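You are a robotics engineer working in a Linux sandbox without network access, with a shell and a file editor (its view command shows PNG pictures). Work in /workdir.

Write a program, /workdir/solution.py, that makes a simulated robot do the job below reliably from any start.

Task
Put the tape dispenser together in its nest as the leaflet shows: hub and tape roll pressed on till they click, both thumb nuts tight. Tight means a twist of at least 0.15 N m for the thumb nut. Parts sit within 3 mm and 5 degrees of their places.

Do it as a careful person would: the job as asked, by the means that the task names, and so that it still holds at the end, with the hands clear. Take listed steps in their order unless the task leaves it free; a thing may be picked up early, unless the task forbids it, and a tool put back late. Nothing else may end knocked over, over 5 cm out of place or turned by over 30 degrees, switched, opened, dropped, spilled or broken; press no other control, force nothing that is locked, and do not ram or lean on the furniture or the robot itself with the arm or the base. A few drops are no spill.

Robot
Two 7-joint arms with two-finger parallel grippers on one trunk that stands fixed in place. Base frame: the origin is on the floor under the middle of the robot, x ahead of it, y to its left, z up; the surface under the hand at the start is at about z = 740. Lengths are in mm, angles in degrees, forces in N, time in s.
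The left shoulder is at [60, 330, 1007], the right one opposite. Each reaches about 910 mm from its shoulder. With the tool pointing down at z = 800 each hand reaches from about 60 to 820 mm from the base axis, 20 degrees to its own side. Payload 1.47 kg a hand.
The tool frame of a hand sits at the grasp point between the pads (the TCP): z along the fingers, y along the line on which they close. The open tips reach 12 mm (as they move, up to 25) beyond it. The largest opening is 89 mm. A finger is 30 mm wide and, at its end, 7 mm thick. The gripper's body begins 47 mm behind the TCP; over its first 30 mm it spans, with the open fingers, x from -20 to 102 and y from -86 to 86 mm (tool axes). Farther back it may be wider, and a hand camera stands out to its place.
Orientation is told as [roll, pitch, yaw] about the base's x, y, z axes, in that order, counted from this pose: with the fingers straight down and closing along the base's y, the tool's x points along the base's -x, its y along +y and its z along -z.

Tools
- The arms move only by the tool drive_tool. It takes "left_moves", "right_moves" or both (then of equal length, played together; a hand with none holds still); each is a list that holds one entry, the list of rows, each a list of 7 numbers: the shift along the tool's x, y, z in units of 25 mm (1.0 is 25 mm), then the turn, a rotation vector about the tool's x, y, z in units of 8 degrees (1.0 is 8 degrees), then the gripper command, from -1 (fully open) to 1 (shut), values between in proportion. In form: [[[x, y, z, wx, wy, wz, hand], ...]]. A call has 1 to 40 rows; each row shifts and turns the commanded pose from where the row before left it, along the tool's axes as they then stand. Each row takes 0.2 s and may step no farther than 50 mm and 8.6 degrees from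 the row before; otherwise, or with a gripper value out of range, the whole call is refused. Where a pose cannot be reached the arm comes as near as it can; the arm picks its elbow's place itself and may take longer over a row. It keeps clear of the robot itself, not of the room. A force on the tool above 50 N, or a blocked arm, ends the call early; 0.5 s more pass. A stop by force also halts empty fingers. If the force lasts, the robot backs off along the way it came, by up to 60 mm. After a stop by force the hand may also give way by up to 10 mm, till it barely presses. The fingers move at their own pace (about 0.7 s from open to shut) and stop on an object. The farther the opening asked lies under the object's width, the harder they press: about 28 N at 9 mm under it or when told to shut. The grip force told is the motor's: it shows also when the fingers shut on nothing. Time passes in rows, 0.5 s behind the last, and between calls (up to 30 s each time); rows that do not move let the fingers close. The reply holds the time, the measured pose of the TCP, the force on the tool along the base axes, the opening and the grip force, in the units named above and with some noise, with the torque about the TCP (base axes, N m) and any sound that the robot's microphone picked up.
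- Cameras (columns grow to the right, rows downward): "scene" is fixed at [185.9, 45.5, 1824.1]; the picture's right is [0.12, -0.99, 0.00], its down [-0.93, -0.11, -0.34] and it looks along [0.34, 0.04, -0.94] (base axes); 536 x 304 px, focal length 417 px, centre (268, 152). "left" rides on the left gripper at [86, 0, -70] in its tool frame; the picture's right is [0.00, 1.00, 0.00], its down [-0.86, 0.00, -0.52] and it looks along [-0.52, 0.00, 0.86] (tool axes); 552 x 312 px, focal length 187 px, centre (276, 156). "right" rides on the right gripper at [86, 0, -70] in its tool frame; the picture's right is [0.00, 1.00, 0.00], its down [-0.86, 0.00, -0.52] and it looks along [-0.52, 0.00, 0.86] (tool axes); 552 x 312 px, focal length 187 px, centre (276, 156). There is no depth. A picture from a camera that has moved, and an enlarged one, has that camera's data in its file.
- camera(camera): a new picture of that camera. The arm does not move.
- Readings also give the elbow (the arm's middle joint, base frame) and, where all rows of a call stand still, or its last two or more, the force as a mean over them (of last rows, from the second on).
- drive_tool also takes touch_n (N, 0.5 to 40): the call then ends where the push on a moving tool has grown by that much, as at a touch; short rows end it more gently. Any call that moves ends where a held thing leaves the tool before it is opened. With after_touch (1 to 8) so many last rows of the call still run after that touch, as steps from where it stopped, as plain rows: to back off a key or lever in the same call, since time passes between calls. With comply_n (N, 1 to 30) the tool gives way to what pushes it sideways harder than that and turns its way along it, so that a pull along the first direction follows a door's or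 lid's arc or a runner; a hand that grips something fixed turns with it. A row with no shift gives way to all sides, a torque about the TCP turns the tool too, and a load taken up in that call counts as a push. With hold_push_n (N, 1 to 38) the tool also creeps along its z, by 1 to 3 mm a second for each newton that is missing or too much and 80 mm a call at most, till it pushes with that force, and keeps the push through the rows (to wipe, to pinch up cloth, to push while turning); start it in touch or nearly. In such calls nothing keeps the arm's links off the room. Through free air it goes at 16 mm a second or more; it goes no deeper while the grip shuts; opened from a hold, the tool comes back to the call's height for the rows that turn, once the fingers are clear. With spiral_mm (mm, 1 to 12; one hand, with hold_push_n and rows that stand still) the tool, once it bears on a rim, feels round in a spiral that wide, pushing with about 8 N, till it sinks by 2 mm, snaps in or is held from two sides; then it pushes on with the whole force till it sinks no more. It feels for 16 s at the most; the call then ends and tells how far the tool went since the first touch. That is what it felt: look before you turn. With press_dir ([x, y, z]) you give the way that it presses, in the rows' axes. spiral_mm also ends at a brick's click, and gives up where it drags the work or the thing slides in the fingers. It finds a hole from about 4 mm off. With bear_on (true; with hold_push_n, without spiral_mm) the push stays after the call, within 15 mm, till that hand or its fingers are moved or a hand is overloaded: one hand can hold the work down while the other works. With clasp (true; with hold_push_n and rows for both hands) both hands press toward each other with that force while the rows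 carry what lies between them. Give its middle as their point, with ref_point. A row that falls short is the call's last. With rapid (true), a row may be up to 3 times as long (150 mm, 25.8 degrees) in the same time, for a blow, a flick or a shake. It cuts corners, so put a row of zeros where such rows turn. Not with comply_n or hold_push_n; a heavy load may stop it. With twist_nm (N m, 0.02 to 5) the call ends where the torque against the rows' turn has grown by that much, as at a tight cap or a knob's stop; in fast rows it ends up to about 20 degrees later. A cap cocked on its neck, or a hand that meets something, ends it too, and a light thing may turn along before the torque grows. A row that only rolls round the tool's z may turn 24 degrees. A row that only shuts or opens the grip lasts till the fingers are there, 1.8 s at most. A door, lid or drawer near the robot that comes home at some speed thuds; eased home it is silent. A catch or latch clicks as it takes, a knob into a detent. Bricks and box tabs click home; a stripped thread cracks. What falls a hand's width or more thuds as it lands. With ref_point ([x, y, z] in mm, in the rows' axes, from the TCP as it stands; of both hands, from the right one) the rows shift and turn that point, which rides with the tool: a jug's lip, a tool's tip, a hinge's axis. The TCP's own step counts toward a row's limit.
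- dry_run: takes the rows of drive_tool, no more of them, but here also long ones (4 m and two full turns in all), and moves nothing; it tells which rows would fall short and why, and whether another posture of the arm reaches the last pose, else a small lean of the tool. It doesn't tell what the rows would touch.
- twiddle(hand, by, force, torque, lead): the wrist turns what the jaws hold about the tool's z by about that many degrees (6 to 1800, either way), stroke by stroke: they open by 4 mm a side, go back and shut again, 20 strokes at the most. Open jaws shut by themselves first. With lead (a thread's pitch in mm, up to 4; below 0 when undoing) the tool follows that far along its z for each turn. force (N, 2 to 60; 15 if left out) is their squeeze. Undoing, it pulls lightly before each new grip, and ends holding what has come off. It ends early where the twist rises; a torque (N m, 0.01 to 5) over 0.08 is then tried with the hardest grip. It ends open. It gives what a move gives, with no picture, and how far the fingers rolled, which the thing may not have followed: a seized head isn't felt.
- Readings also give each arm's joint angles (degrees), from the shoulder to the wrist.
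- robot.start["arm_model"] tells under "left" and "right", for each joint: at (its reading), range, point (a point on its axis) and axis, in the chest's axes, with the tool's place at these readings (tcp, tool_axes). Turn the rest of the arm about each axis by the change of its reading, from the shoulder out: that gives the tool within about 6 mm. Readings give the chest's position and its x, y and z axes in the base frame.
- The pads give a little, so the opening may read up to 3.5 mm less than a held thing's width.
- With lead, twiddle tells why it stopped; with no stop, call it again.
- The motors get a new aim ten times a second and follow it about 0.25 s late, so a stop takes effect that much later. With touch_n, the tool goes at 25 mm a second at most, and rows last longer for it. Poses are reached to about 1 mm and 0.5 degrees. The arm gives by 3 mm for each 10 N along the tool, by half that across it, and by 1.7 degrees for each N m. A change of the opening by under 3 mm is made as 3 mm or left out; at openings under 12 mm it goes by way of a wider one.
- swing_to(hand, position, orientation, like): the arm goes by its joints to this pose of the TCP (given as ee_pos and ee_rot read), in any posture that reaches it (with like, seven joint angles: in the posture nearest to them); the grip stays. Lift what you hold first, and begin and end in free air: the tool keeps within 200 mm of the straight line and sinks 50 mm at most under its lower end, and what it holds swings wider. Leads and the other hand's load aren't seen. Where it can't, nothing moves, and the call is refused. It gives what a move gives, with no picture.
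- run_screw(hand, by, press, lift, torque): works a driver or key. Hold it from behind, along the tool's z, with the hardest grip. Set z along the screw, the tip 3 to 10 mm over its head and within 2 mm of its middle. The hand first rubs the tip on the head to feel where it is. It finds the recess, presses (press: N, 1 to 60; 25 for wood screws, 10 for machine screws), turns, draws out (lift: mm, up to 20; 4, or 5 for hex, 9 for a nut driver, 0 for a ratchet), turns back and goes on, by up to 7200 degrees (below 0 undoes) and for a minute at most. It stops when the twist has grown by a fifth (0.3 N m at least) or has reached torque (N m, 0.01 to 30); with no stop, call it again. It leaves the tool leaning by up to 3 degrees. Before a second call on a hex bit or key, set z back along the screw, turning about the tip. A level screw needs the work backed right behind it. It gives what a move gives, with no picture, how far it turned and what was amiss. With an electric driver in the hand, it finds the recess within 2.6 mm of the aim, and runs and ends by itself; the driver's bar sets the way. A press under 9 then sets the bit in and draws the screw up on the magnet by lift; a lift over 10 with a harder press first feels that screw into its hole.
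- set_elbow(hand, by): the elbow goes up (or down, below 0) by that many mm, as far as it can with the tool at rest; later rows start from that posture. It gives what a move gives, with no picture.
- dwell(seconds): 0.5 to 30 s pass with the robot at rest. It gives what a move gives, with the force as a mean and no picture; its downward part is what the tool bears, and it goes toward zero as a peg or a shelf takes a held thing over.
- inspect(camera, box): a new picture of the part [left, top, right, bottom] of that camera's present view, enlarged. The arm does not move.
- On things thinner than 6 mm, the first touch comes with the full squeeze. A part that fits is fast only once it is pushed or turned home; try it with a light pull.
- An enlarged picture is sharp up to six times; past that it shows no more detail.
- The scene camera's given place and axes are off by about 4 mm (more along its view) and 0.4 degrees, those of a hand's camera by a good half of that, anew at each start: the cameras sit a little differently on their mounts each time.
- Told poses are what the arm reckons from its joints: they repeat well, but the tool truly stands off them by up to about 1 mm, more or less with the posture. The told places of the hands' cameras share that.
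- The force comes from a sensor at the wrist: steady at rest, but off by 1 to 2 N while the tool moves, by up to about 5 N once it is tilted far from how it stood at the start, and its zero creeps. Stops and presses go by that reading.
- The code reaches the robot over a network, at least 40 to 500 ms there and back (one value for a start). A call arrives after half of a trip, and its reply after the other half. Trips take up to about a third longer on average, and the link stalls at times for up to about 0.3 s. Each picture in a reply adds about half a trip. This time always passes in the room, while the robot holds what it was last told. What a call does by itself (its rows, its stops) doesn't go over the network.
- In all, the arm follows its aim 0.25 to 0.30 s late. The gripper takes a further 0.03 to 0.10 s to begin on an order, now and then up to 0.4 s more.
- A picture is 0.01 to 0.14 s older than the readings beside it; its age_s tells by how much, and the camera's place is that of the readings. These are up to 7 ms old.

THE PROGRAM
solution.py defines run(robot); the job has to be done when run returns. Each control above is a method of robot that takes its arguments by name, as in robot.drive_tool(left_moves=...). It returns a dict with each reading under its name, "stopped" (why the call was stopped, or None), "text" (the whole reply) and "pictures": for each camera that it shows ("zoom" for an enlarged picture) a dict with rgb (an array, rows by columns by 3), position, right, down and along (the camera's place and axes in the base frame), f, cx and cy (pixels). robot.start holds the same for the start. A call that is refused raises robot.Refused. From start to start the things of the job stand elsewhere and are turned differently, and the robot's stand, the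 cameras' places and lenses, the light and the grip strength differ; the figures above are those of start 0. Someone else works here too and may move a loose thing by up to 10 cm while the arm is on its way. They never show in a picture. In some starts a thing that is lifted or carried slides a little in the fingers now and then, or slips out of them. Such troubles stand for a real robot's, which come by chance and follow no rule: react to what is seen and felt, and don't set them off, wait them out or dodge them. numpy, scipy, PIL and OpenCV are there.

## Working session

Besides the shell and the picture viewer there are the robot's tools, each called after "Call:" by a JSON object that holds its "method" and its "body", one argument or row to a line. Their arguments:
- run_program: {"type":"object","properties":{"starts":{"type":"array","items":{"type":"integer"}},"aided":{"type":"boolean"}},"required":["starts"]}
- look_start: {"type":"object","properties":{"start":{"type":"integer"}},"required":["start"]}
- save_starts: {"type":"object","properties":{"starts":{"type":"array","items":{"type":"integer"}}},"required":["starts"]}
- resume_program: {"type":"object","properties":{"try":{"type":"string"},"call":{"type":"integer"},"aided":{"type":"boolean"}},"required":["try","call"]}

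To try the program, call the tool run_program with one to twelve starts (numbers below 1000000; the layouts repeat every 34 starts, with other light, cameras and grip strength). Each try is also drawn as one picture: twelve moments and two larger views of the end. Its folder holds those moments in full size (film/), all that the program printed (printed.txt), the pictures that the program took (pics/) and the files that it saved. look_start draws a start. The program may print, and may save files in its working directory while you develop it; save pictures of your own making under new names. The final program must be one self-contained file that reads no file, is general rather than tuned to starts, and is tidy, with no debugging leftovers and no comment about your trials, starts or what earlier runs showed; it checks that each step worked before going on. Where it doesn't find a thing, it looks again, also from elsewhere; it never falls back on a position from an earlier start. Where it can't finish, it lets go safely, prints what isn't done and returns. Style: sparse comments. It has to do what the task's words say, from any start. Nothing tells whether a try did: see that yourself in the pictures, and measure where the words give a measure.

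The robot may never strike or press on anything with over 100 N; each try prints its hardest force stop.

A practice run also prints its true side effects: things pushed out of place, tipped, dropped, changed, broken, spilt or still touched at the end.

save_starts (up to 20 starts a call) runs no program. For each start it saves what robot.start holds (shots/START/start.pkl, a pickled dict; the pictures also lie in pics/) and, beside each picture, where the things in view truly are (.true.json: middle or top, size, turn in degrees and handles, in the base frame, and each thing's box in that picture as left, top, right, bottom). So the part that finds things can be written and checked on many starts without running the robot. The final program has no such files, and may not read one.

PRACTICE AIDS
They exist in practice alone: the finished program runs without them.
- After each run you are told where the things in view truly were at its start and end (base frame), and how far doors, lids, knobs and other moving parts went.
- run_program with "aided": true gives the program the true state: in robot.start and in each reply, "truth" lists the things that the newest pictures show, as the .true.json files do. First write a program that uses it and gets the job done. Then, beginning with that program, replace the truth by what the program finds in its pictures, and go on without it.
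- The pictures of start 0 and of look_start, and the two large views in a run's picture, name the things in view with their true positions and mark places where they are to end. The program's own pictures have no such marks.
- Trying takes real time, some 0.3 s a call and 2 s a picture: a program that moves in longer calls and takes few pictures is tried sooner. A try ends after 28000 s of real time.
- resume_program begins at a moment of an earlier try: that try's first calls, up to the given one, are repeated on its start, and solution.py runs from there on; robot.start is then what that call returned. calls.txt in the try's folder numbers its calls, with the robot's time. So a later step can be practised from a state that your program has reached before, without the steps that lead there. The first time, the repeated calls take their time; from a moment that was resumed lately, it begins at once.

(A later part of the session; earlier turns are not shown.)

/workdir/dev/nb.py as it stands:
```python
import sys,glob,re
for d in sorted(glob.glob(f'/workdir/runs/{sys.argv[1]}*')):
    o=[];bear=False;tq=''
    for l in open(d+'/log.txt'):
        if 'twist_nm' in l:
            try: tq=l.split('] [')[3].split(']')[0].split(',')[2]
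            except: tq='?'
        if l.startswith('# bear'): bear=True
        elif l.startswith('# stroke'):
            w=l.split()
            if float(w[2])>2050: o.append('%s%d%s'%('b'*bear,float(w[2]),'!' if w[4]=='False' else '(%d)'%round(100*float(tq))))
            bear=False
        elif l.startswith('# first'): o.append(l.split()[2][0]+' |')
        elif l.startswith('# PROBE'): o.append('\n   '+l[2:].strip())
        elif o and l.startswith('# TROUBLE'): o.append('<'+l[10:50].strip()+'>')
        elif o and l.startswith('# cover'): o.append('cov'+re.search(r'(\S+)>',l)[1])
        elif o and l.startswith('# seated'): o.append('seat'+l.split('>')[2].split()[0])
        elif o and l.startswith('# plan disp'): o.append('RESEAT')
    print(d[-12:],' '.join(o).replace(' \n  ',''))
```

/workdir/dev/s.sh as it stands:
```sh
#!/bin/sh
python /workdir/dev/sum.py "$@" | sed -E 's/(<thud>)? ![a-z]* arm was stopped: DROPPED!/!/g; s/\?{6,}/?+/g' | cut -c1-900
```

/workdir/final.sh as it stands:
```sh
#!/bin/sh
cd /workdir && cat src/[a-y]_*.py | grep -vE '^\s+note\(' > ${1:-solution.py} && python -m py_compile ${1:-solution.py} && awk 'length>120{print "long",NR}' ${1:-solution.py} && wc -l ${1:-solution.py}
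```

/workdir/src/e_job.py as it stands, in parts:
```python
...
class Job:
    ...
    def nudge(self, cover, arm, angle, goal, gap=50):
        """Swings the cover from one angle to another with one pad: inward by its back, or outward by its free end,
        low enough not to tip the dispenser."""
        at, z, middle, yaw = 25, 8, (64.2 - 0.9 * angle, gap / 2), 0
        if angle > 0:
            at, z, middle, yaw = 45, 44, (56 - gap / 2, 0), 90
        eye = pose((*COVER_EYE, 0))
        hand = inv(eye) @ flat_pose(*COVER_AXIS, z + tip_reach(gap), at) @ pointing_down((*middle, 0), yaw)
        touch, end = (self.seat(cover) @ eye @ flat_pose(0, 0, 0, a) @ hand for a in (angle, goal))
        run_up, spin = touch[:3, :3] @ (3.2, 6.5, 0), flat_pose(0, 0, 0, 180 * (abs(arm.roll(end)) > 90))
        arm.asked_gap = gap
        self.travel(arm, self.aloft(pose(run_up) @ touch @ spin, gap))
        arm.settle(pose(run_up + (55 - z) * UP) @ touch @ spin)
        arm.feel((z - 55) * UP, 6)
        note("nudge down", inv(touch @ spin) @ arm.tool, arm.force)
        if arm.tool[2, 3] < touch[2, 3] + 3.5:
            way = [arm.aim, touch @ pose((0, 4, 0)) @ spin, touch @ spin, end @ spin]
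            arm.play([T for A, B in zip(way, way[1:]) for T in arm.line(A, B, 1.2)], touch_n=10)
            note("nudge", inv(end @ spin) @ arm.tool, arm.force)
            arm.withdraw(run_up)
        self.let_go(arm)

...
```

Call:
{"method": "run_program", "body": {
  "starts": [207,208,209,210,211,212,213,214,215,216]
}}

```text
start 207: the program ran to its end; ended at 934 s after 656 calls; force stops 0; side effects: none; picture: runs/124_start207/film.png
truly, at the start (base frame, mm): dispenser frame middle [398.0, 258.0, 776.0], turned -114.0 degrees; guide sleeve middle [552.0, 180.0, 765.0], turned -32.0 degrees; rubber roller middle [740.0, 52.0, 765.0], turned 108.0 degrees; palm cover middle [632.0, 182.0, 765.0], turned 56.0 degrees; side plate middle [579.0, -212.0, 758.0], turned 102.0 degrees; roll hub middle [513.0, -389.0, 759.0], turned -98.0 degrees; spare tape roll middle [430.0, -65.0, 764.0], turned 40.0 degrees; thumb nut middle [411.0, -187.0, 746.0], turned 99.0 degrees; thumb nut middle [660.0, -141.0, 746.0], turned 76.0 degrees; plate rest middle [616.0, -230.0, 747.0], turned -98.0 degrees
truly, at the end (base frame, mm): dispenser frame middle [593.0, -8.0, 788.0], turned -90.0 degrees; guide sleeve middle [545.0, 20.0, 783.0], turned -45.0 degrees; rubber roller middle [557.0, 43.0, 783.0], turned 163.0 degrees; palm cover middle [629.0, -34.0, 783.0], turned -88.0 degrees; side plate middle [594.0, 31.0, 815.0], turned -90.0 degrees; roll hub middle [590.0, -34.0, 777.0], turned -87.0 degrees; spare tape roll middle [590.0, -34.0, 784.0], turned 41.0 degrees; thumb nut middle [631.0, 9.0, 819.0], turned 70.0 degrees; thumb nut middle [557.0, 44.0, 818.0], turned -4.0 degrees; plate rest middle [616.0, -230.0, 747.0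], turned -98.0 degrees
The dispenser is assembled.

start 208: the program ran to its end; ended at 918 s after 656 calls; force stops 0; side effects: none; picture: runs/124_start208/film.png
truly, at the start (base frame, mm): dispenser frame middle [642.0, 376.0, 776.0], turned -178.0 degrees; guide sleeve middle [508.0, 119.0, 765.0], turned -9.0 degrees; rubber roller middle [459.0, 166.0, 765.0], turned 176.0 degrees; palm cover middle [587.0, 254.0, 765.0], turned -156.0 degrees; side plate middle [681.0, -420.0, 746.0], turned -120.0 degrees; roll hub middle [417.0, -13.0, 759.0], turned 27.0 degrees; spare tape roll middle [410.0, -265.0, 764.0], turned 159.0 degrees; thumb nut middle [616.0, -275.0, 746.0], turned -68.0 degrees; thumb nut middle [745.0, -355.0, 746.0], turned -29.0 degrees; plate rest middle [710.0, -130.0, 747.0], turned -90.0 degrees
truly, at the end (base frame, mm): dispenser frame middle [593.0, 41.0, 788.0], turned -90.0 degrees; guide sleeve middle [545.0, 68.0, 783.0], turned -7.0 degrees; rubber roller middle [557.0, 93.0, 783.0], turned -153.0 degrees; palm cover middle [629.0, 14.0, 783.0], turned -88.0 degrees; side plate middle [594.0, 80.0, 815.0], turned -90.0 degrees; roll hub middle [590.0, 15.0, 777.0], turned 27.0 degrees; spare tape roll middle [590.0, 15.0, 784.0], turned -171.0 degrees; thumb nut middle [631.0, 58.0, 819.0], turned -45.0 degrees; thumb nut middle [557.0, 93.0, 818.0], turned -37.0 degrees
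The dispenser is assembled.

start 209: the program ran to its end; ended at 1069 s after 660 calls; force stops 0; side effects: none; picture: runs/124_start209/film.png
truly, at the start (base frame, mm): dispenser frame middle [520.0, 271.0, 776.0], turned -34.0 degrees; guide sleeve middle [734.0, 177.0, 765.0], turned 175.0 degrees; rubber roller middle [733.0, 302.0, 765.0], turned 75.0 degrees; palm cover middle [709.0, 6.0, 765.0], turned 119.0 degrees; side plate middle [719.0, -212.0, 757.0], turned 68.0 degrees; roll hub middle [444.0, 93.0, 759.0], turned 74.0 degrees; spare tape roll middle [480.0, -321.0, 764.0], turned 106.0 degrees; thumb nut middle [548.0, -203.0, 746.0], turned 177.0 degrees; thumb nut middle [664.0, -310.0, 746.0], turned -72.0 degrees; plate rest middle [665.0, -190.0, 747.0], turned -59.0 degrees
truly, at the end (base frame, mm): dispenser frame middle [593.0, 42.0, 788.0], turned -89.0 degrees; guide sleeve middle [545.0, 69.0, 783.0], turned 162.0 degrees; rubber roller middle [557.0, 93.0, 783.0], turned -27.0 degrees; palm cover middle [629.0, 16.0, 783.0], turned -88.0 degrees; side plate middle [593.0, 81.0, 815.0], turned -89.0 degrees; roll hub middle [591.0, 16.0, 777.0], turned 70.0 degrees; spare tape roll middle [591.0, 16.0, 784.0], turned 137.0 degrees; thumb nut middle [557.0, 93.0, 818.0], turned 147.0 degrees; thumb nut middle [631.0, 59.0, 819.0], turned -48.0 degrees
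The dispenser is assembled.

start 210: the program ran to its end; ended at 931 s after 640 calls; force stops 0; side effects: none; picture: runs/124_start210/film.png
truly, at the start (base frame, mm): dispenser frame middle [536.0, 366.0, 776.0], turned -23.0 degrees; guide sleeve middle [740.0, 43.0, 765.0], turned 64.0 degrees; rubber roller middle [450.0, -9.0, 765.0], turned 177.0 degrees; palm cover middle [709.0, 183.0, 765.0], turned -125.0 degrees; side plate middle [776.0, -253.0, 752.0], turned 41.0 degrees; roll hub middle [341.0, -30.0, 759.0], turned 150.0 degrees; spare tape roll middle [576.0, -303.0, 764.0], turned -28.0 degrees; thumb nut middle [342.0, -218.0, 746.0], turned 39.0 degrees; thumb nut middle [748.0, -264.0, 746.0], turned -109.0 degrees; plate rest middle [710.0, -130.0, 747.0], turned -90.0 degrees
truly, at the end (base frame, mm): dispenser frame middle [593.0, 41.0, 788.0], turned -90.0 degrees; guide sleeve middle [545.0, 68.0, 783.0], turned 120.0 degrees; rubber roller middle [557.0, 92.0, 783.0], turned -152.0 degrees; palm cover middle [629.0, 15.0, 783.0], turned -89.0 degrees; side plate middle [594.0, 80.0, 815.0], turned -90.0 degrees; roll hub middle [590.0, 15.0, 777.0], turned 150.0 degrees; spare tape roll middle [590.0, 15.0, 784.0], turned 0.0 degrees; thumb nut middle [557.0, 93.0, 818.0], turned 13.0 degrees; thumb nut middle [631.0, 58.0, 819.0], turned -93.0 degrees
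The dispenser is assembled.

start 211: the program ran to its end; ended at 1266 s after 741 calls; force stops 0; side effects: none; picture: runs/124_start211/film.png
truly, at the start (base frame, mm): dispenser frame middle [521.0, 251.0, 776.0], turned -4.0 degrees; guide sleeve middle [679.0, 126.0, 765.0], turned -78.0 degrees; rubber roller middle [669.0, 219.0, 765.0], turned -55.0 degrees; palm cover middle [779.0, 165.0, 765.0], turned -103.0 degrees; side plate middle [749.0, 11.0, 754.0], turned -91.0 degrees; roll hub middle [479.0, 69.0, 759.0], turned -67.0 degrees; spare tape roll middle [495.0, -259.0, 764.0], turned -72.0 degrees; thumb nut middle [564.0, -153.0, 746.0], turned -25.0 degrees; thumb nut middle [684.0, -197.0, 746.0], turned 74.0 degrees
truly, at the end (base frame, mm): dispenser frame middle [643.0, -8.0, 788.0], turned -89.0 degrees; guide sleeve middle [595.0, 20.0, 783.0], turned -89.0 degrees; rubber roller middle [606.0, 44.0, 783.0], turned -144.0 degrees; palm cover middle [679.0, -34.0, 783.0], turned -89.0 degrees; side plate middle [644.0, 32.0, 815.0], turned -89.0 degrees; roll hub middle [640.0, -34.0, 777.0], turned -53.0 degrees; spare tape roll middle [640.0, -34.0, 784.0], turned -56.0 degrees; thumb nut middle [681.0, 9.0, 819.0], turned -35.0 degrees; thumb nut middle [607.0, 43.0, 818.0], turned 42.0 degrees
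The dispenser is assembled.

start 212: the program ran to its end; ended at 1080 s after 665 calls; force stops 0; side effects: none; picture: runs/124_start212/film.png
truly, at the start (base frame, mm): dispenser frame middle [655.0, 170.0, 776.0], turned -179.0 degrees; guide sleeve middle [461.0, 24.0, 765.0], turned -127.0 degrees; rubber roller middle [641.0, 292.0, 765.0], turned 177.0 degrees; palm cover middle [496.0, 124.0, 765.0], turned 178.0 degrees; side plate middle [497.0, -67.0, 753.0], turned 46.0 degrees; roll hub middle [578.0, -251.0, 759.0], turned 177.0 degrees; spare tape roll middle [453.0, -327.0, 764.0], turned 108.0 degrees; thumb nut middle [443.0, -200.0, 746.0], turned -159.0 degrees; thumb nut middle [815.0, -326.0, 746.0], turned -27.0 degrees
truly, at the end (base frame, mm): dispenser frame middle [594.0, -58.0, 788.0], turned -90.0 degrees; guide sleeve middle [545.0, -30.0, 783.0], turned -125.0 degrees; rubber roller middle [558.0, -7.0, 783.0], turned 72.0 degrees; palm cover middle [629.0, -85.0, 783.0], turned -89.0 degrees; side plate middle [594.0, -19.0, 815.0], turned -90.0 degrees; roll hub middle [591.0, -84.0, 777.0], turned 177.0 degrees; spare tape roll middle [591.0, -84.0, 784.0], turned 138.0 degrees; thumb nut middle [631.0, -41.0, 819.0], turned 139.0 degrees; thumb nut middle [557.0, -7.0, 818.0], turned -31.0 degrees
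The dispenser is assembled.

start 213: the program ran to its end; ended at 956 s after 650 calls; force stops 1, the hardest at 50 N; side effects: none; picture: runs/124_start213/film.png
truly, at the start (base frame, mm): dispenser frame middle [384.0, 275.0, 776.0], turned 100.0 degrees; guide sleeve middle [726.0, 101.0, 765.0], turned -21.0 degrees; rubber roller middle [702.0, 276.0, 765.0], turned 168.0 degrees; palm cover middle [612.0, 505.0, 765.0], turned 134.0 degrees; side plate middle [678.0, -185.0, 746.0], turned 142.0 degrees; roll hub middle [406.0, 101.0, 759.0], turned 135.0 degrees; spare tape roll middle [464.0, -234.0, 764.0], turned -9.0 degrees; thumb nut middle [497.0, 103.0, 746.0], turned -166.0 degrees; thumb nut middle [737.0, 44.0, 746.0], turned -126.0 degrees; plate rest middle [710.0, -30.0, 747.0], turned -90.0 degrees
truly, at the end (base frame, mm): dispenser frame middle [594.0, 141.0, 788.0], turned -90.0 degrees; guide sleeve middle [545.0, 169.0, 783.0], turned 20.0 degrees; rubber roller middle [557.0, 194.0, 783.0], turned -132.0 degrees; palm cover middle [629.0, 115.0, 783.0], turned -89.0 degrees; side plate middle [594.0, 181.0, 815.0], turned -90.0 degrees; roll hub middle [591.0, 115.0, 777.0], turned 135.0 degrees; spare tape roll middle [591.0, 115.0, 784.0], turned 19.0 degrees; thumb nut middle [557.0, 193.0, 818.0], turned 167.0 degrees; thumb nut middle [631.0, 158.0, 819.0], turned -159.0 degrees
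The dispenser is assembled.

start 214: the program ran to its end; ended at 928 s after 650 calls; force stops 0; side effects: none; picture: runs/124_start214/film.png
truly, at the start (base frame, mm): dispenser frame middle [416.0, 262.0, 776.0], turned -143.0 degrees; guide sleeve middle [556.0, 239.0, 765.0], turned 126.0 degrees; rubber roller middle [731.0, 214.0, 765.0], turned -168.0 degrees; palm cover middle [726.0, 89.0, 765.0], turned 161.0 degrees; side plate middle [364.0, -199.0, 746.0], turned 56.0 degrees; roll hub middle [495.0, -119.0, 759.0], turned 26.0 degrees; spare tape roll middle [584.0, -340.0, 764.0], turned 0.0 degrees; thumb nut middle [748.0, -318.0, 746.0], turned 178.0 degrees; thumb nut middle [598.0, -257.0, 746.0], turned -106.0 degrees
truly, at the end (base frame, mm): dispenser frame middle [594.0, 42.0, 788.0], turned -90.0 degrees; guide sleeve middle [546.0, 69.0, 783.0], turned 111.0 degrees; rubber roller middle [558.0, 94.0, 783.0], turned 101.0 degrees; palm cover middle [629.0, 15.0, 783.0], turned -90.0 degrees; side plate middle [594.0, 82.0, 815.0], turned -90.0 degrees; roll hub middle [590.0, 16.0, 777.0], turned 65.0 degrees; spare tape roll middle [590.0, 16.0, 784.0], turned 31.0 degrees; thumb nut middle [631.0, 59.0, 819.0], turned -154.0 degrees; thumb nut middle [557.0, 94.0, 818.0], turned -130.0 degrees
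The dispenser is assembled.

start 215: the program ran to its end; ended at 1008 s after 707 calls; force stops 0; side effects: none; picture: runs/124_start215/film.png
truly, at the start (base frame, mm): dispenser frame middle [599.0, 468.0, 776.0], turned 41.0 degrees; guide sleeve middle [516.0, 264.0, 765.0], turned -70.0 degrees; rubber roller middle [388.0, 252.0, 765.0], turned 14.0 degrees; palm cover middle [724.0, 306.0, 765.0], turned 103.0 degrees; side plate middle [596.0, -82.0, 746.0], turned -108.0 degrees; roll hub middle [760.0, -235.0, 759.0], turned -155.0 degrees; spare tape roll middle [459.0, -177.0, 764.0], turned -153.0 degrees; thumb nut middle [458.0, 20.0, 746.0], turned 87.0 degrees; thumb nut middle [731.0, -5.0, 746.0], turned 179.0 degrees; plate rest middle [710.0, -80.0, 747.0], turned -90.0 degrees
truly, at the end (base frame, mm): dispenser frame middle [594.0, 91.0, 788.0], turned -90.0 degrees; guide sleeve middle [545.0, 119.0, 783.0], turned -88.0 degrees; rubber roller middle [557.0, 143.0, 783.0], turned -74.0 degrees; palm cover middle [629.0, 65.0, 783.0], turned -89.0 degrees; side plate middle [594.0, 131.0, 815.0], turned -89.0 degrees; roll hub middle [591.0, 65.0, 777.0], turned -124.0 degrees; spare tape roll middle [591.0, 65.0, 784.0], turned -142.0 degrees; thumb nut middle [631.0, 109.0, 819.0], turned 105.0 degrees; thumb nut middle [557.0, 143.0, 818.0], turned 176.0 degrees
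The dispenser is assembled.

start 216: the program ran to its end; ended at 1094 s after 694 calls; force stops 0; side effects: none; picture: runs/124_start216/film.png
truly, at the start (base frame, mm): dispenser frame middle [494.0, 156.0, 776.0], turned -164.0 degrees; guide sleeve middle [608.0, 168.0, 765.0], turned -22.0 degrees; rubber roller middle [771.0, 218.0, 765.0], turned 156.0 degrees; palm cover middle [735.0, 59.0, 765.0], turned 91.0 degrees; side plate middle [711.0, -286.0, 754.0], turned -134.0 degrees; roll hub middle [612.0, -443.0, 759.0], turned 62.0 degrees; spare tape roll middle [413.0, -484.0, 764.0], turned -85.0 degrees; thumb nut middle [469.0, -272.0, 746.0], turned -102.0 degrees; thumb nut middle [545.0, -272.0, 746.0], turned 157.0 degrees; plate rest middle [710.0, -230.0, 747.0], turned -90.0 degrees
truly, at the end (base frame, mm): dispenser frame middle [593.0, -59.0, 788.0], turned -90.0 degrees; guide sleeve middle [545.0, -32.0, 783.0], turned -36.0 degrees; rubber roller middle [557.0, -8.0, 783.0], turned 52.0 degrees; palm cover middle [629.0, -85.0, 783.0], turned -89.0 degrees; side plate middle [594.0, -20.0, 815.0], turned -90.0 degrees; roll hub middle [590.0, -85.0, 777.0], turned 61.0 degrees; spare tape roll middle [590.0, -85.0, 784.0], turned -39.0 degrees; thumb nut middle [557.0, -8.0, 818.0], turned -128.0 degrees; thumb nut middle [631.0, -42.0, 819.0], turned 99.0 degrees
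The dispenser is assembled.
```

```bash
cd /workdir; python dev/nb.py 124 | cut -c1-330; dev/s.sh 124 | cut -c1-420; grep -h "^# nudge" runs/124*/log.txt | cut -c1-120
```

```text
124_start207 2099(-2) 2159(1) 2169! 2177! 2189! 2202! 2214! 2216! seat0.77 2159(11) 2201! 2203! 2215! 2229(13) 2242(11) 2243! seat0.98 cov-3.4 cov1.1 seat1.22
124_start208 2105(0) 2165(1) 2178! 2180! 2193(28) 2206(28) 2219(23) 2220! seat0.83 2156! 2175! 2189(12) 2203(16) 2217(14) 2217! seat1.08 cov-3.4 cov1.0 seat0.94
124_start209 2058(-1) 2115(1) 2172(1) 2174! 2182! 2193! 2203! 2213! 2218! seat1.01 2158! 2166! 2180(13) 2193(13) 2207(10) 2208! seat1.04 cov-3.0 cov1.0 seat1.41
124_start210 2105(-3) 2161! 2162! 2175(24) 2176! 2189(22) 2190! seat0.91 2153! 2165! 2178(7) 2192(9) 2206(13) 2208! seat0.96 cov-3.0 cov0.8 seat1.29
124_start211 2060(2) 2120(0) 2179(0) 2191! 2192! 2205(22) 2219(22) 2232(22) 2233! seat0.69 2126(4) 2137! 2160! 2174(8) 2188(13) 2197! 2201! seat0.88 cov-3.1 cov1.3 cov-0.4 seat1.17
124_start212 2094(-3) 2156(2) 2183! 2190! 2202! 2214! 2226! 2233! seat1.06 2142! 2168! 2181(9) 2195(13) 2208(14) 2211! seat1.02 cov-3.4 cov1.5 cov0.7 seat1.10
124_start213 2082(2) 2145(-1) 2176! 2181! 2194(17) 2207(16) 2221(16) 2221! seat0.96 2125(3) 2157! 2179! 2193(13) 2207(11) 2221(13) 2221! seat1.16 cov-2.9 cov0.3 seat1.20
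124_start214 2073(-1) 2136(1) 2160! 2160! 2174(12) 2187(16) 2201(13) 2202! seat1.43 2149! 2155! 2169(19) 2182(16) 2196(21) 2201! seat1.33 cov-3.6 cov-0.1 seat1.07
124_start215 2083(1) 2145(-2) 2175! 2177! 2190(24) 2204(25) 2218(24) 2218! seat0.95 2141! 2152! 2166(11) 2180(16) 2194(12) 2194! seat0.71 cov-3.2 cov-0.4 seat0.97
124_start216 2092(-1) 2155(-1) 2171! 2174! 2187(15) 2200(16) 2214(15) 2214! seat1.02 2081(0) 2151! 2177! 2190(8) 2204(12) 2217(13) 2218! seat1.28 cov-3.6 cov1.3 cov0.4 seat1.17
124:207  FRAMEl. HUBr !fingers missed hub!?{0.97 z740} HUBr. ROLLr. SLEEVEl. ROLLERl10. COVERl.(-0.4) PLATEr. NUTr.@ 2169 2177 2190 2202 2215 2216 NUTl. 2202 2203 2215 2243(-3.4)(1.1)
124:208  FRAMEl. HUBr. ROLLr. SLEEVEl. ROLLERr. COVERl.(5.1)(-1.3)(0.2) PLATEr. NUTr. 1775 2179 2180 2220 NUTr. 2157 2176 2217(-3.4)(1.0)
124:209  FRAMEl. HUBr?{0.96 z740} HUBr. ROLLr. SLEEVEl. ROLLERl..@ COVERl.(0.4) PLATEr. NUTr. 1857 2175 2183 2193 2203 2214 2218 NUTr.@ 2159 2166 2208(-3.0)(1.0)
124:210  FRAMEl. HUBr. ROLLr. SLEEVEl10. ROLLERr. COVERl.(3.1)(0.5) PLATE*r28[z7 p-0 m0.9] PLATEr. NUTr. 2161 2162 2177 2190 NUTr. 2153 2165 2209(-3.0)(0.8)
124:211  PLATE*l20 PLATE*l28 FRAMEl. HUBr !fingers missed hub!?{0.97 z740} HUBl. ROLLr. SLEEVEl. ROLLERl. COVER*l20 COVERr.(2.5)(-0.8) PLATEr. NUTr.@ 1911 2191 2193 2233 NUTl. 1952 2137 2160 2197 2201(-3.1)(1.3)(-0.4)
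124:212  FRAMEl. HUBr. ROLLr. SLEEVEl. ROLLERl. COVERr.(3.6)(-0.0) PLATE*l PLATEr. NUTr20. 1812 2183 2190 2202 2215 2227 2234 NUTr. 2142 2168 2212(-3.4)(1.5)(0.7)
124:213  FRAME*l FRAMEl. HUBr.<FORCE> ROLLr. SLEEVEl10. ROLLERl. COVERl.(1.3)(0.4) PLATEr10[z2 p-6 m0.8]. NUTl. 2177 2181 2221 NUTl10. 1952 2157 2180 2222(-2.9)(0.3)
124:214  FRAMEl. HUBr !fingers missed hub!?{0.96 z740} HUBr. ROLLr. SLEEVEl. ROLLERl. COVERl.(0.9) PLATEr[z4 p-0 m0.8]. NUTr. 2161 2161 2202 NUTr.@ 2003 2149 2155 2202(-3.6)(-0.1)
124:215  FRAMEl. HUBr10. ROLLr[z3 p-0 m0.9]. SLEEVEl. ROLLERl.. COVERl<thud> !held thing left tool!??{0.83 z758} COVER*l90 COVER*l35[z2 p-4 m0.9] COVERl.(2.3)(-1.5)(0.7) PLATEl. NUTl10. 1865 2176 2177 2219 NUTl. 2009 2141 2153 2195(-3.2)(-0.4)
124:216  FRAMEl. HUBr !fingers missed hub!?{0.95 z740} HUBr. ROLLr. SLEEVEl. ROLLERl10.. COVER*l10 COVERr.(1.7)(0.4) PLATEr10. NUTr.@ 1937 2172 2174 2214 NUTr. 1908 2152 2177 2218(-3.6)(1.3)(0.4)
# nudge down <2.9 6.7 -0.4|0.1 -0.4 -0.3> [0.10 -0.60 -0.70]
# nudge <-1.5 -0.5 -0.8|0.2 -0.4 -0.2> [-0.40 -0.20 -0.60]
# nudge down <3.8 6.8 1.3|0.2 -0.2 0.0> [-0.50 -0.40 0.10]
# nudge <-0.5 -1.0 1.2|-0.1 -0.1 -0.1> [-0.40 0.00 -0.20]
# nudge down <-2.8 -6.7 1.8|0.0 -0.1 -0.1> [-0.60 -0.10 -0.10]
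# nudge <-0.1 -0.2 2.2|0.0 -0.1 -0.2> [-0.80 -0.50 0.10]
# nudge down <-3.5 -6.4 0.8|0.1 -0.2 0.3> [-0.40 -0.20 0.30]
# nudge <-1.0 0.2 0.4|0.1 -0.1 0.1> [-0.80 -0.30 -0.20]
# nudge down <-3.1 -6.5 1.2|-0.1 -0.1 0.3> [-0.30 0.70 0.40]
# nudge <-0.4 0.5 0.3|-0.2 -0.0 0.1> [-0.40 0.10 0.20]
# nudge down <3.4 6.8 1.1|0.1 -0.2 0.1> [0.20 -0.60 0.10]
# nudge <0.3 0.3 1.2|0.1 -0.1 0.0> [0.20 -0.80 -0.10]
# nudge down <-3.4 -6.4 -0.1|0.1 -0.2 0.3> [-0.30 -0.50 -0.30]
# nudge <-0.7 0.4 -0.3|0.1 -0.2 0.2> [-0.40 -0.50 -0.60]
# nudge down <3.5 6.4 -0.3|0.2 0.1 -0.1> [0.60 -0.10 -0.20]
# nudge <-0.8 -0.3 -0.6|0.2 0.1 -0.2> [0.50 -0.10 -0.20]
# nudge down <3.1 6.3 0.6|-0.1 0.0 -0.5> [0.10 0.20 -0.30]
# nudge <-0.6 -1.9 0.6|-0.1 -0.1 -0.7> [0.10 0.10 -0.50]
# nudge down <3.1 6.8 -0.2|0.0 -0.2 0.1> [0.10 -0.10 -0.40]
# nudge <-0.0 0.1 0.2|-0.1 -0.1 -0.2> [0.20 0.10 -0.60]
# nudge down <3.3 6.5 -0.9|0.0 -0.3 -0.2> [-0.30 -0.40 0.10]
# nudge <1.0 -0.0 -1.3|0.0 -0.2 -0.2> [-0.10 -0.10 -0.10]
# nudge down <3.5 6.7 0.2|-0.0 -0.0 0.0> [-0.10 0.20 -0.40]
# nudge <0.2 0.2 0.4|-0.0 -0.0 0.4> [-0.20 0.20 -0.70]
# nudge down <3.1 7.0 -0.4|-0.2 0.1 0.2> [-0.20 0.20 -0.20]
# nudge <-0.6 0.8 -0.1|-0.2 0.1 0.2> [0.00 0.10 -0.50]
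# nudge down <3.1 6.2 -0.3|0.1 -0.0 -0.0> [0.30 0.40 0.30]
# nudge <0.4 0.4 -0.4|0.1 0.1 -0.1> [0.20 0.20 0.20]
# nudge down <3.5 6.5 -0.2|-0.1 -0.3 -0.3> [0.60 0.10 0.40]
# nudge <0.6 0.6 -0.2|-0.0 -0.3 0.2> [0.90 0.50 0.10]
# nudge down <-2.6 -7.3 0.8|0.2 -0.0 0.1> [0.20 0.80 0.30]
# nudge <-0.0 -0.5 0.4|0.2 0.1 0.3> [0.50 0.50 0.10]
# nudge down <3.0 6.4 0.2|-0.1 -0.2 -0.0> [-0.20 -0.10 -0.20]
# nudge <0.0 -1.4 0.0|-0.1 -0.2 -0.5> [-0.10 -0.30 -0.20]
# nudge down <3.0 6.2 -0.3|-0.1 0.0 -0.4> [-0.30 0.10 -0.10]
# nudge <-0.9 -0.6 -0.4|0.2 0.1 -0.3> [-1.00 -1.60 0.20]
# nudge down <3.4 6.6 -0.5|-0.1 -0.2 0.1> [-0.50 -0.30 -0.60]
# nudge <0.5 0.5 0.1|0.0 -0.2 -0.2> [-0.30 0.00 -0.70]
# nudge down <3.4 6.6 -1.2|0.1 -0.1 0.0> [0.20 -0.10 -0.40]
# nudge <0.3 0.4 -1.9|0.0 -0.1 0.0> [0.30 -0.30 -0.20]
# nudge down <3.1 6.7 0.3|-0.2 -0.1 -0.2> [0.50 0.40 0.50]
# nudge <0.3 -0.9 -0.1|-0.2 -0.0 -0.2> [0.10 0.20 0.40]
# nudge down <3.6 6.6 0.5|0.0 0.2 -0.1> [0.40 0.10 0.20]
# nudge <0.4 0.9 0.4|0.0 -0.2 -0.4> [0.40 0.20 0.00]
```

```bash
cd /workdir; sed -i 's/at, z, middle, yaw = 25, 8, (64.2/at, z, middle, yaw = 24.3, 8, (64.2/' src/e_job.py; ./final.sh; python -m pyflakes solution.py 2>&1 | head; grep -nE "open\(|pickle|truth|note\(|print\(|TODO|debug|start [0-9]|trial" solution.py; head -24 solution.py; grep -nE "^\s*#|  # " solution.py | cut -c1-170
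```

```text
1603 solution.py
python3.13: No module named pyflakes
1592:                print(f"The {arm.side} arm is not parked: {trouble}.")
1600:        print(f"Stopped: {trouble}.")
1603:    print(f"Not done: {', '.join(left)}." if left else "The dispenser is assembled.")
from collections import namedtuple
from functools import cached_property
from itertools import groupby, product

import cv2
import numpy as np
from scipy.optimize import least_squares
from scipy.spatial.transform import Rotation

UP = np.array([0.0, 0.0, 1.0])


# ---------------------------------------------------------------- geometry

def turn(vector):
    """Rotation matrix of a rotation vector in degrees."""
    return cv2.Rodrigues(np.radians(np.asarray(vector, float)))[0]


def turn_vector(R):
    return np.degrees(Rotation.from_matrix(R).as_rotvec())


def pose(p=(0, 0, 0), R=None):
13:# ---------------------------------------------------------------- geometry
195:# ---------------------------------------------------------------- the dispenser
292:NUT_COLLAR = [(face(12, circle(8)), PLAIN)]  # shows only on a nut that lies upside down
302:# ---------------------------------------------------------------- vision
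304:# Each colour's range of hue, and its least chroma as a share of the brightness plus a margin.
620:# ---------------------------------------------------------------- arms
837:# ---------------------------------------------------------------- the job
847:# Where the fingertips take each part, the heading of the held faces, their distance and the room to let go.
856:# The grip on a toppled part, and how far past its point a corner of the fingers reaches.
859:# Each part with its seat in the frame, in the leaflet's order.
863:# How far over its seat a part meets its post, and how far over it the fingers let it go.
867:THREAD = 6  # turns of 1 mm that a thumb nut runs down
888:        for slant in (0, 10, -10, 16, -16):  # a hand that leans sideways reaches farther, but one finger bites less
961:    # ------------------------------------------------------------ getting about
991:    # ------------------------------------------------------------ looking
1149:    # ------------------------------------------------------------ planning
1219:    # ------------------------------------------------------------ handling
1339:    # ------------------------------------------------------------ driving home
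1498:    # ------------------------------------------------------------ the whole
1576:            if thing.pose is not None or thing.kind is not NUT:  # a nut can lie hidden under the plate
```

```bash
cd /workdir; sed -n 262,506p src/e_job.py | grep -vE '^\s+note\('
```

```text
                    best = max(best, self.examine(kind, T), key=lambda found: found[0])
            quality, T = best
            if quality >= enough:
                off, slack = (inv(seat) @ T)[:3, 3], 20 if kind in (HUB, TAPE, NUT) else 2
                thing.fitted = np.hypot(*off[:2]) < 2 and off[2] < slack and lean(T) < 2 and not kind.turns
                thing.pose = seat if thing.fitted else T
                return
        raise Trouble(f"the {kind.name} was not found")

    def sight(self, thing, plan):
        """Measures a part from over its grasp. Tells whether the plan still holds."""
        arm, kind = plan.arm, thing.kind
        over = self.aloft(plan.start @ plan.hold)
        aside = pose(-60 * unit(over[:3, 0] * (1, 1, 0))) @ over
        if not self.rate(arm, aside, OPEN, self.leaflet, 10):
            aside = pose(-50 * unit((over[:3, 3] - arm.shoulder) * (1, 1, 0))) @ over
        views = []
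        for T in (aside, over):
            self.travel(arm, T)
            views.append(arm.look(thing.corners))
        wide = arm.look()
        tilt = 8 if kind is PLATE or 1 < lean(plan.start) % 90 < 89 else 0
        spread = (6, 6, 4 if tilt else 1.5, tilt, tilt, 5 if kind.turns or toppled(plan.start) else 0)
        T, match = fit(kind.marks_at(plan.start), plan.start, views, spread, 4, pose(thing.middle),
                       grid((8, 0.8), (8, 0.8), (3, 1.5)))
        self.spot([wide])
        T = raised(T, max(kind.sunk(T), 0))
        if kind is NUT and not toppled(T) and agreement(NUT_COLLAR, T, views[1]) > 0.2:
            T = T @ kind.flip
        thing.pose = T if match.min() > GOOD_MATCH - 0.1 * toppled(T) else None
        points = self.obstacles(thing, T[:3, 3])
        return thing.pose is T and self.rate(arm, T @ plan.hold, plan.opening, points, 0.5, CLEAR_Z - T[2, 3])

    def in_hand(self, arm):
        """Measures how the held part lies in the fingers, where it is likelier to slide than to swivel."""
        kind, expected = arm.load.kind, arm.tool @ arm.held
        if arm.gap < 1:
            raise Trouble(f"the {kind.name} slipped out")
        view, needed = arm.look(apply(expected, kind.body.corners)), GOOD_MATCH - 0.1
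        for swivel, tries in ((0.4, grid(0, (1.5, 0.75), (12, 0.6))), (1.5, grid((3, 1), (1, 1), (18, 1), 0, (20, 2)))):
            T, (match,) = fit(kind.marks_at(expected), expected, [view], (0.6, 1, 2, 0.5, swivel, 1), 2,
                              arm.tool @ pose((0, 0, 17)), tries)
            if match > needed:
                arm.held, needed = inv(arm.tool) @ T, match + 0.06

    def sight_seat(self, thing, arm):
        """Measures, from where the hand is now, the nest and the frame in it."""
        covers = self.covers(self.frame) + ([(arm.tool @ arm.held, thing.kind.body)] if arm.load else [])
        view = arm.look(self.nest.corners, covers + self.covers())
        nest, (match,) = fit(NEST.marks, self.nest.pose, [view], (1, 1, 0, 0, 0, 0.2))
        if match > GOOD_MATCH:
            self.nest.pose = nest
        if not self.frame.fitted:
            return
        view.covers[1:], T = covers, self.nest.pose @ FRAME_IN_NEST
        self.frame.pose, _ = fit(NESTED_FRAME_MARKS, T, [view], (0.5, 0.5, 0, 0, 0, 0.3), 1, T @ pose(FRAME.middle),
                                 grid((1, 0.5), (1, 0.5)))

    # ------------------------------------------------------------ planning

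    def obstacles(self, without, near):
        points = np.vstack([self.leaflet] + [apply(t.pose, t.kind.body.points) for t in self.things
                                             if t is not without and t.pose is not None])
        distance = np.linalg.norm(points[:, :2] - near[:2], axis=1)
        return points[distance < 130 + 1.3 * (points[:, 2] - TABLE_Z)]

    @staticmethod
    def rate(arm, T, gap, points, least=0.5, lift=0):
        """The cost of having the hand at T and `lift` over it, or None where it can't be."""
        if tilt_of(T) > 72 or not (arm.reaches(T) and arm.reaches(raised(T, lift))):
            return None
        room = clearance(T, gap, points[points[:, 2] > lowest(T, gap) - 10])
        balks = sum(angle_between(T, B) < 20 and distance_to(B[:3, 3], T[:3, 3]) < 70 for B in arm.balked)
        cost = (arm.roll(T) / 100) ** 2 + max(tilt_of(T) - 40, 0) / 5 + 12 / min(room + 1, 10) + 10 * balks
        return cost if room > least else None

    def plan(self, thing, start, goals):
        """The cheapest way to take the part from `start` to one of the goals, or None."""
        kind, best = thing.kind, None
        here = self.obstacles(thing, start[:3, 3])
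        there = [self.obstacles(thing, goal[:3, 3]) for goal in goals]

        def ways(arm, hold, place, gap, points):
            return [(cost, gap, T) for T in spins(kind, place)
                    if (cost := self.rate(arm, T @ hold, gap, points, 0.5, CLEAR_Z - T[2, 3]))]

        for (cost, grip, hold), arm in product(holds(kind, start, goals[0]), self.arms):
            if best and best.cost < cost + 2.4:
                break
            picks = [(c + extra, gap, T) for extra, spare in ((0, 18), (3, 7))
                     for c, gap, T in ways(arm, hold, start, grip.width + spare, here)]
            puts = picks and [way for goal, points in zip(goals, there)
                              for way in ways(arm, hold, goal, grip.width + grip.play, points)]
            if puts:
                pick, put = (min(options, key=lambda way: way[0]) for options in (picks, puts))
                if not best or cost + pick[0] + put[0] < best.cost:
                    best = Plan(cost + pick[0] + put[0], arm, grip, hold, pick[1], pick[2], put[2])
        return best

    def relay(self, thing, goal):
        """A plan that puts the part on a free spot from which it gets on: standing if that can be, else lying.
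        An arched cover is tipped over its end, from where it rolls onto its back."""
        kind = thing.kind
        taken = np.vstack([apply(t.pose, t.kind.body.points) for t in self.things if t.pose is not None])
        places = [np.array([x, y, TABLE_Z]) for x in range(380, 740, 40) for y in range(-360, 361, 40)]
        places = [place for place in places if distance_to(taken, place) > max(kind.radius + 10, 40)]
        centre = (450, 0.5 * thing.middle[1] * toppled(thing.pose))
        places = sorted(places, key=lambda p: distance_to(p, centre) - min(distance_to(taken, p), 120))[:10]
        lifts = (0, 3, 6, 12) if kind is NUT and toppled(thing.pose) else (0,)
        rests = kind.rests[:1 + toppled(thing.pose)] + [ON_HEAD] * int(kind is NUT and upside_down(thing.pose))
        if kind.rest_at(thing.pose) is ARCHED:
            rests = [ON_END, ARCHED]

        def lays(k, place):
            yaws = range(0, 360, 90) if k else range(0, kind.turns or 1, 45)
            return [kind.lying(rests[k], place, yaw) for yaw in yaws]

        for (k, rest), place in product(enumerate(rests), places):
            puts, onward = lays(k, place), [raised(T, min(lifts[-1], 6)) for T in lays(k - 1, place)] if k else [goal]
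            for lift, T in product(lifts, puts):
                first = self.plan(thing, thing.pose, [raised(T, lift)])
                if first and rest is ON_END:
                    if distance_to(taken, place + 50 * T[:3, 1]) > 60:
                        return first
                elif first and (second := self.plan(thing, T, onward)) and (second.cost < 25 or rest is ARCHED):
                    return first
        return None

    # ------------------------------------------------------------ handling

    def pick(self, thing, plan):
        arm, kind = plan.arm, thing.kind
        grasp = thing.pose @ plan.hold
        way = thing.pose[:3, 2] * (kind.height - plan.grip.point[2] + 8)
        if toppled(thing.pose):
            way = 35 * unit(UP - grasp[2, 1] * grasp[:3, 1])
        arm.asked_gap = plan.opening
        arm.settle(pose(way) @ grasp)
        if not arm.feel(-way):
            short = np.linalg.norm(arm.tool[:3, 3] - grasp[:3, 3])
            if short > 3:
                raise Trouble(f"the fingers met something at the {kind.name}")
            arm.move(raised(arm.aim, 0.7))
        arm.jaws(0)
        if abs(arm.gap - plan.grip.width) > 2.5:
            arm.jaws(plan.opening)
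            raise Trouble(f"the fingers missed the {kind.name}")
        x, _, z = (inv(arm.tool) @ grasp)[:3, 3]
        arm.load, arm.held, arm.heard = thing, pose((x, 0, z)) @ inv(plan.hold), ""
        arm.move(pose(12 * unit(way)) @ arm.aim, stride=8)

    def carry(self, arm, goal):
        """Takes the held part over a goal and looks how it lies in the fingers."""
        self.travel(arm, self.aloft(goal @ inv(arm.held), arm.gap, apply(arm.held, arm.load.kind.body.corners)))
        self.in_hand(arm)

    @staticmethod
    def let_go(arm, play=5):
        if arm.asked_gap == 0 and arm.gap > 1:
            arm.jaws(arm.gap + play)
        arm.load = None
        if lowest(arm.tool, arm.gap) < CLEAR_Z - 2:
            arm.withdraw(UP * (CLEAR_Z - lowest(arm.tool, arm.gap)))
        if arm.asked_gap < OPEN or arm.gap < OPEN - 5:
            arm.jaws(OPEN)

    def set_down(self, arm, goal):
        thing = arm.load
        self.carry(arm, goal)
        if arm.play(arm.line(arm.aim, raised(goal, 6) @ inv(arm.held)), touch_n=6):
            arm.feel(-10 * UP, 3, 1.5)
        self.let_go(arm, 10)
        thing.pose = raised(goal, thing.kind.sunk(goal))

    def insert(self, thing, plan):
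        arm, kind = plan.arm, thing.kind
        spin = pose(R=(inv(self.seat(thing)) @ plan.goal)[:3, :3])

        def tool_at(height):
            return raised(self.seat(thing) @ spin, height) @ inv(arm.held)

        def height():
            return (arm.tool @ arm.held)[2, 3] - self.seat(thing)[2, 3]

        self.carry(arm, plan.goal)
        end = RELEASE[kind] - (0 if kind is TAPE else 2)
        for attempt in range(4):
            arm.lower(tool_at(ENTRY[kind] + 15))
            self.sight_seat(thing, arm)
            self.in_hand(arm)
            arm.settle(tool_at(ENTRY[kind] + 2.5))
            for force in (4, 8):
                arm.feel(UP * (end - height()), force, 2.5)
                if not RELEASE[kind] + 3 < height() < ENTRY[kind] - 3:
                    break
            if height() > RELEASE[kind] + 3 and (attempt or height() < ENTRY[kind] - 0.5):
                arm.spiral()
            if height() < RELEASE[kind] + 3 or (kind in (HUB, TAPE) and height() < 20):
                return self.let_go(arm, plan.grip.play)
            arm.withdraw(UP * (ENTRY[kind] + 8 - height()))
        raise Trouble(f"the {kind.name} does not go on")

    def rise(self, thing):
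        """Looks how far over its seat a part lies. A part that isn't there counts as loose again."""
        kind, seat = thing.kind, self.seat(thing)
        marks = NESTED_FRAME_MARKS if kind is FRAME else kind.marks
        pivot = seat @ pose((*COVER_EYE, 0)) if kind is COVER else seat
        above = apply(seat, kind.middle + 120 * UP)
        for elsewhere in (False, True):
            arm = self.nearest(above, 0 if elsewhere else 1000)
            if elsewhere:
                self.travel(arm, pointing_down(above, heading(above - arm.shoulder)) @ pose((60, 0, 0)))
            view = arm.look(apply(seat, kind.body.corners), self.covers(self.frame, thing))
            T, (match,) = fit(marks, seat, [view], (0.5, 0.5, 4, 0.2, 0.2, 3 if kind.turns else 0), 3, pivot,
                              grid((1, 1), (1, 1), (20, 1), 0, 0, (6, 1.5) if kind is COVER else 0))
            if match > GOOD_MATCH - 0.15:
                thing.fitted = True
                thing.pose = flat_pose(*T[:2, 3], seat[2, 3], heading(T[:, 0])) if kind is FRAME else seat
                return T[2, 3] - seat[2, 3]
        thing.fitted, thing.turned = False, 0
        raise Trouble(f"the {kind.name} is not at its seat")

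    def bring(self, thing, aside=False):
        """One pick of the part, which takes it to its seat or to a free spot on the way there. Where no hand
        gets at it, a neighbour is moved instead. Tells whether the part was moved."""
        goal = raised(self.seat(thing), RELEASE[thing.kind])
        plan = not (aside or toppled(thing.pose)) and self.plan(thing, thing.pose, [goal])
        relay = (not plan or plan.cost > 33 or lean(thing.pose) > 20) and self.relay(thing, goal)
        plan = relay or plan
        if not plan:
            near = [t for t in self.parts if t is not thing and not t.fitted and t.pose is not None
                    and distance_to(t.corners, thing.middle) < 80]
            if aside or not near:
                raise Trouble(f"no hand can take the {thing.kind.name}")
            self.persist(lambda t: self.bring(t, True), min(near, key=lambda t: distance_to(t.corners, thing.middle)))
            return False
```

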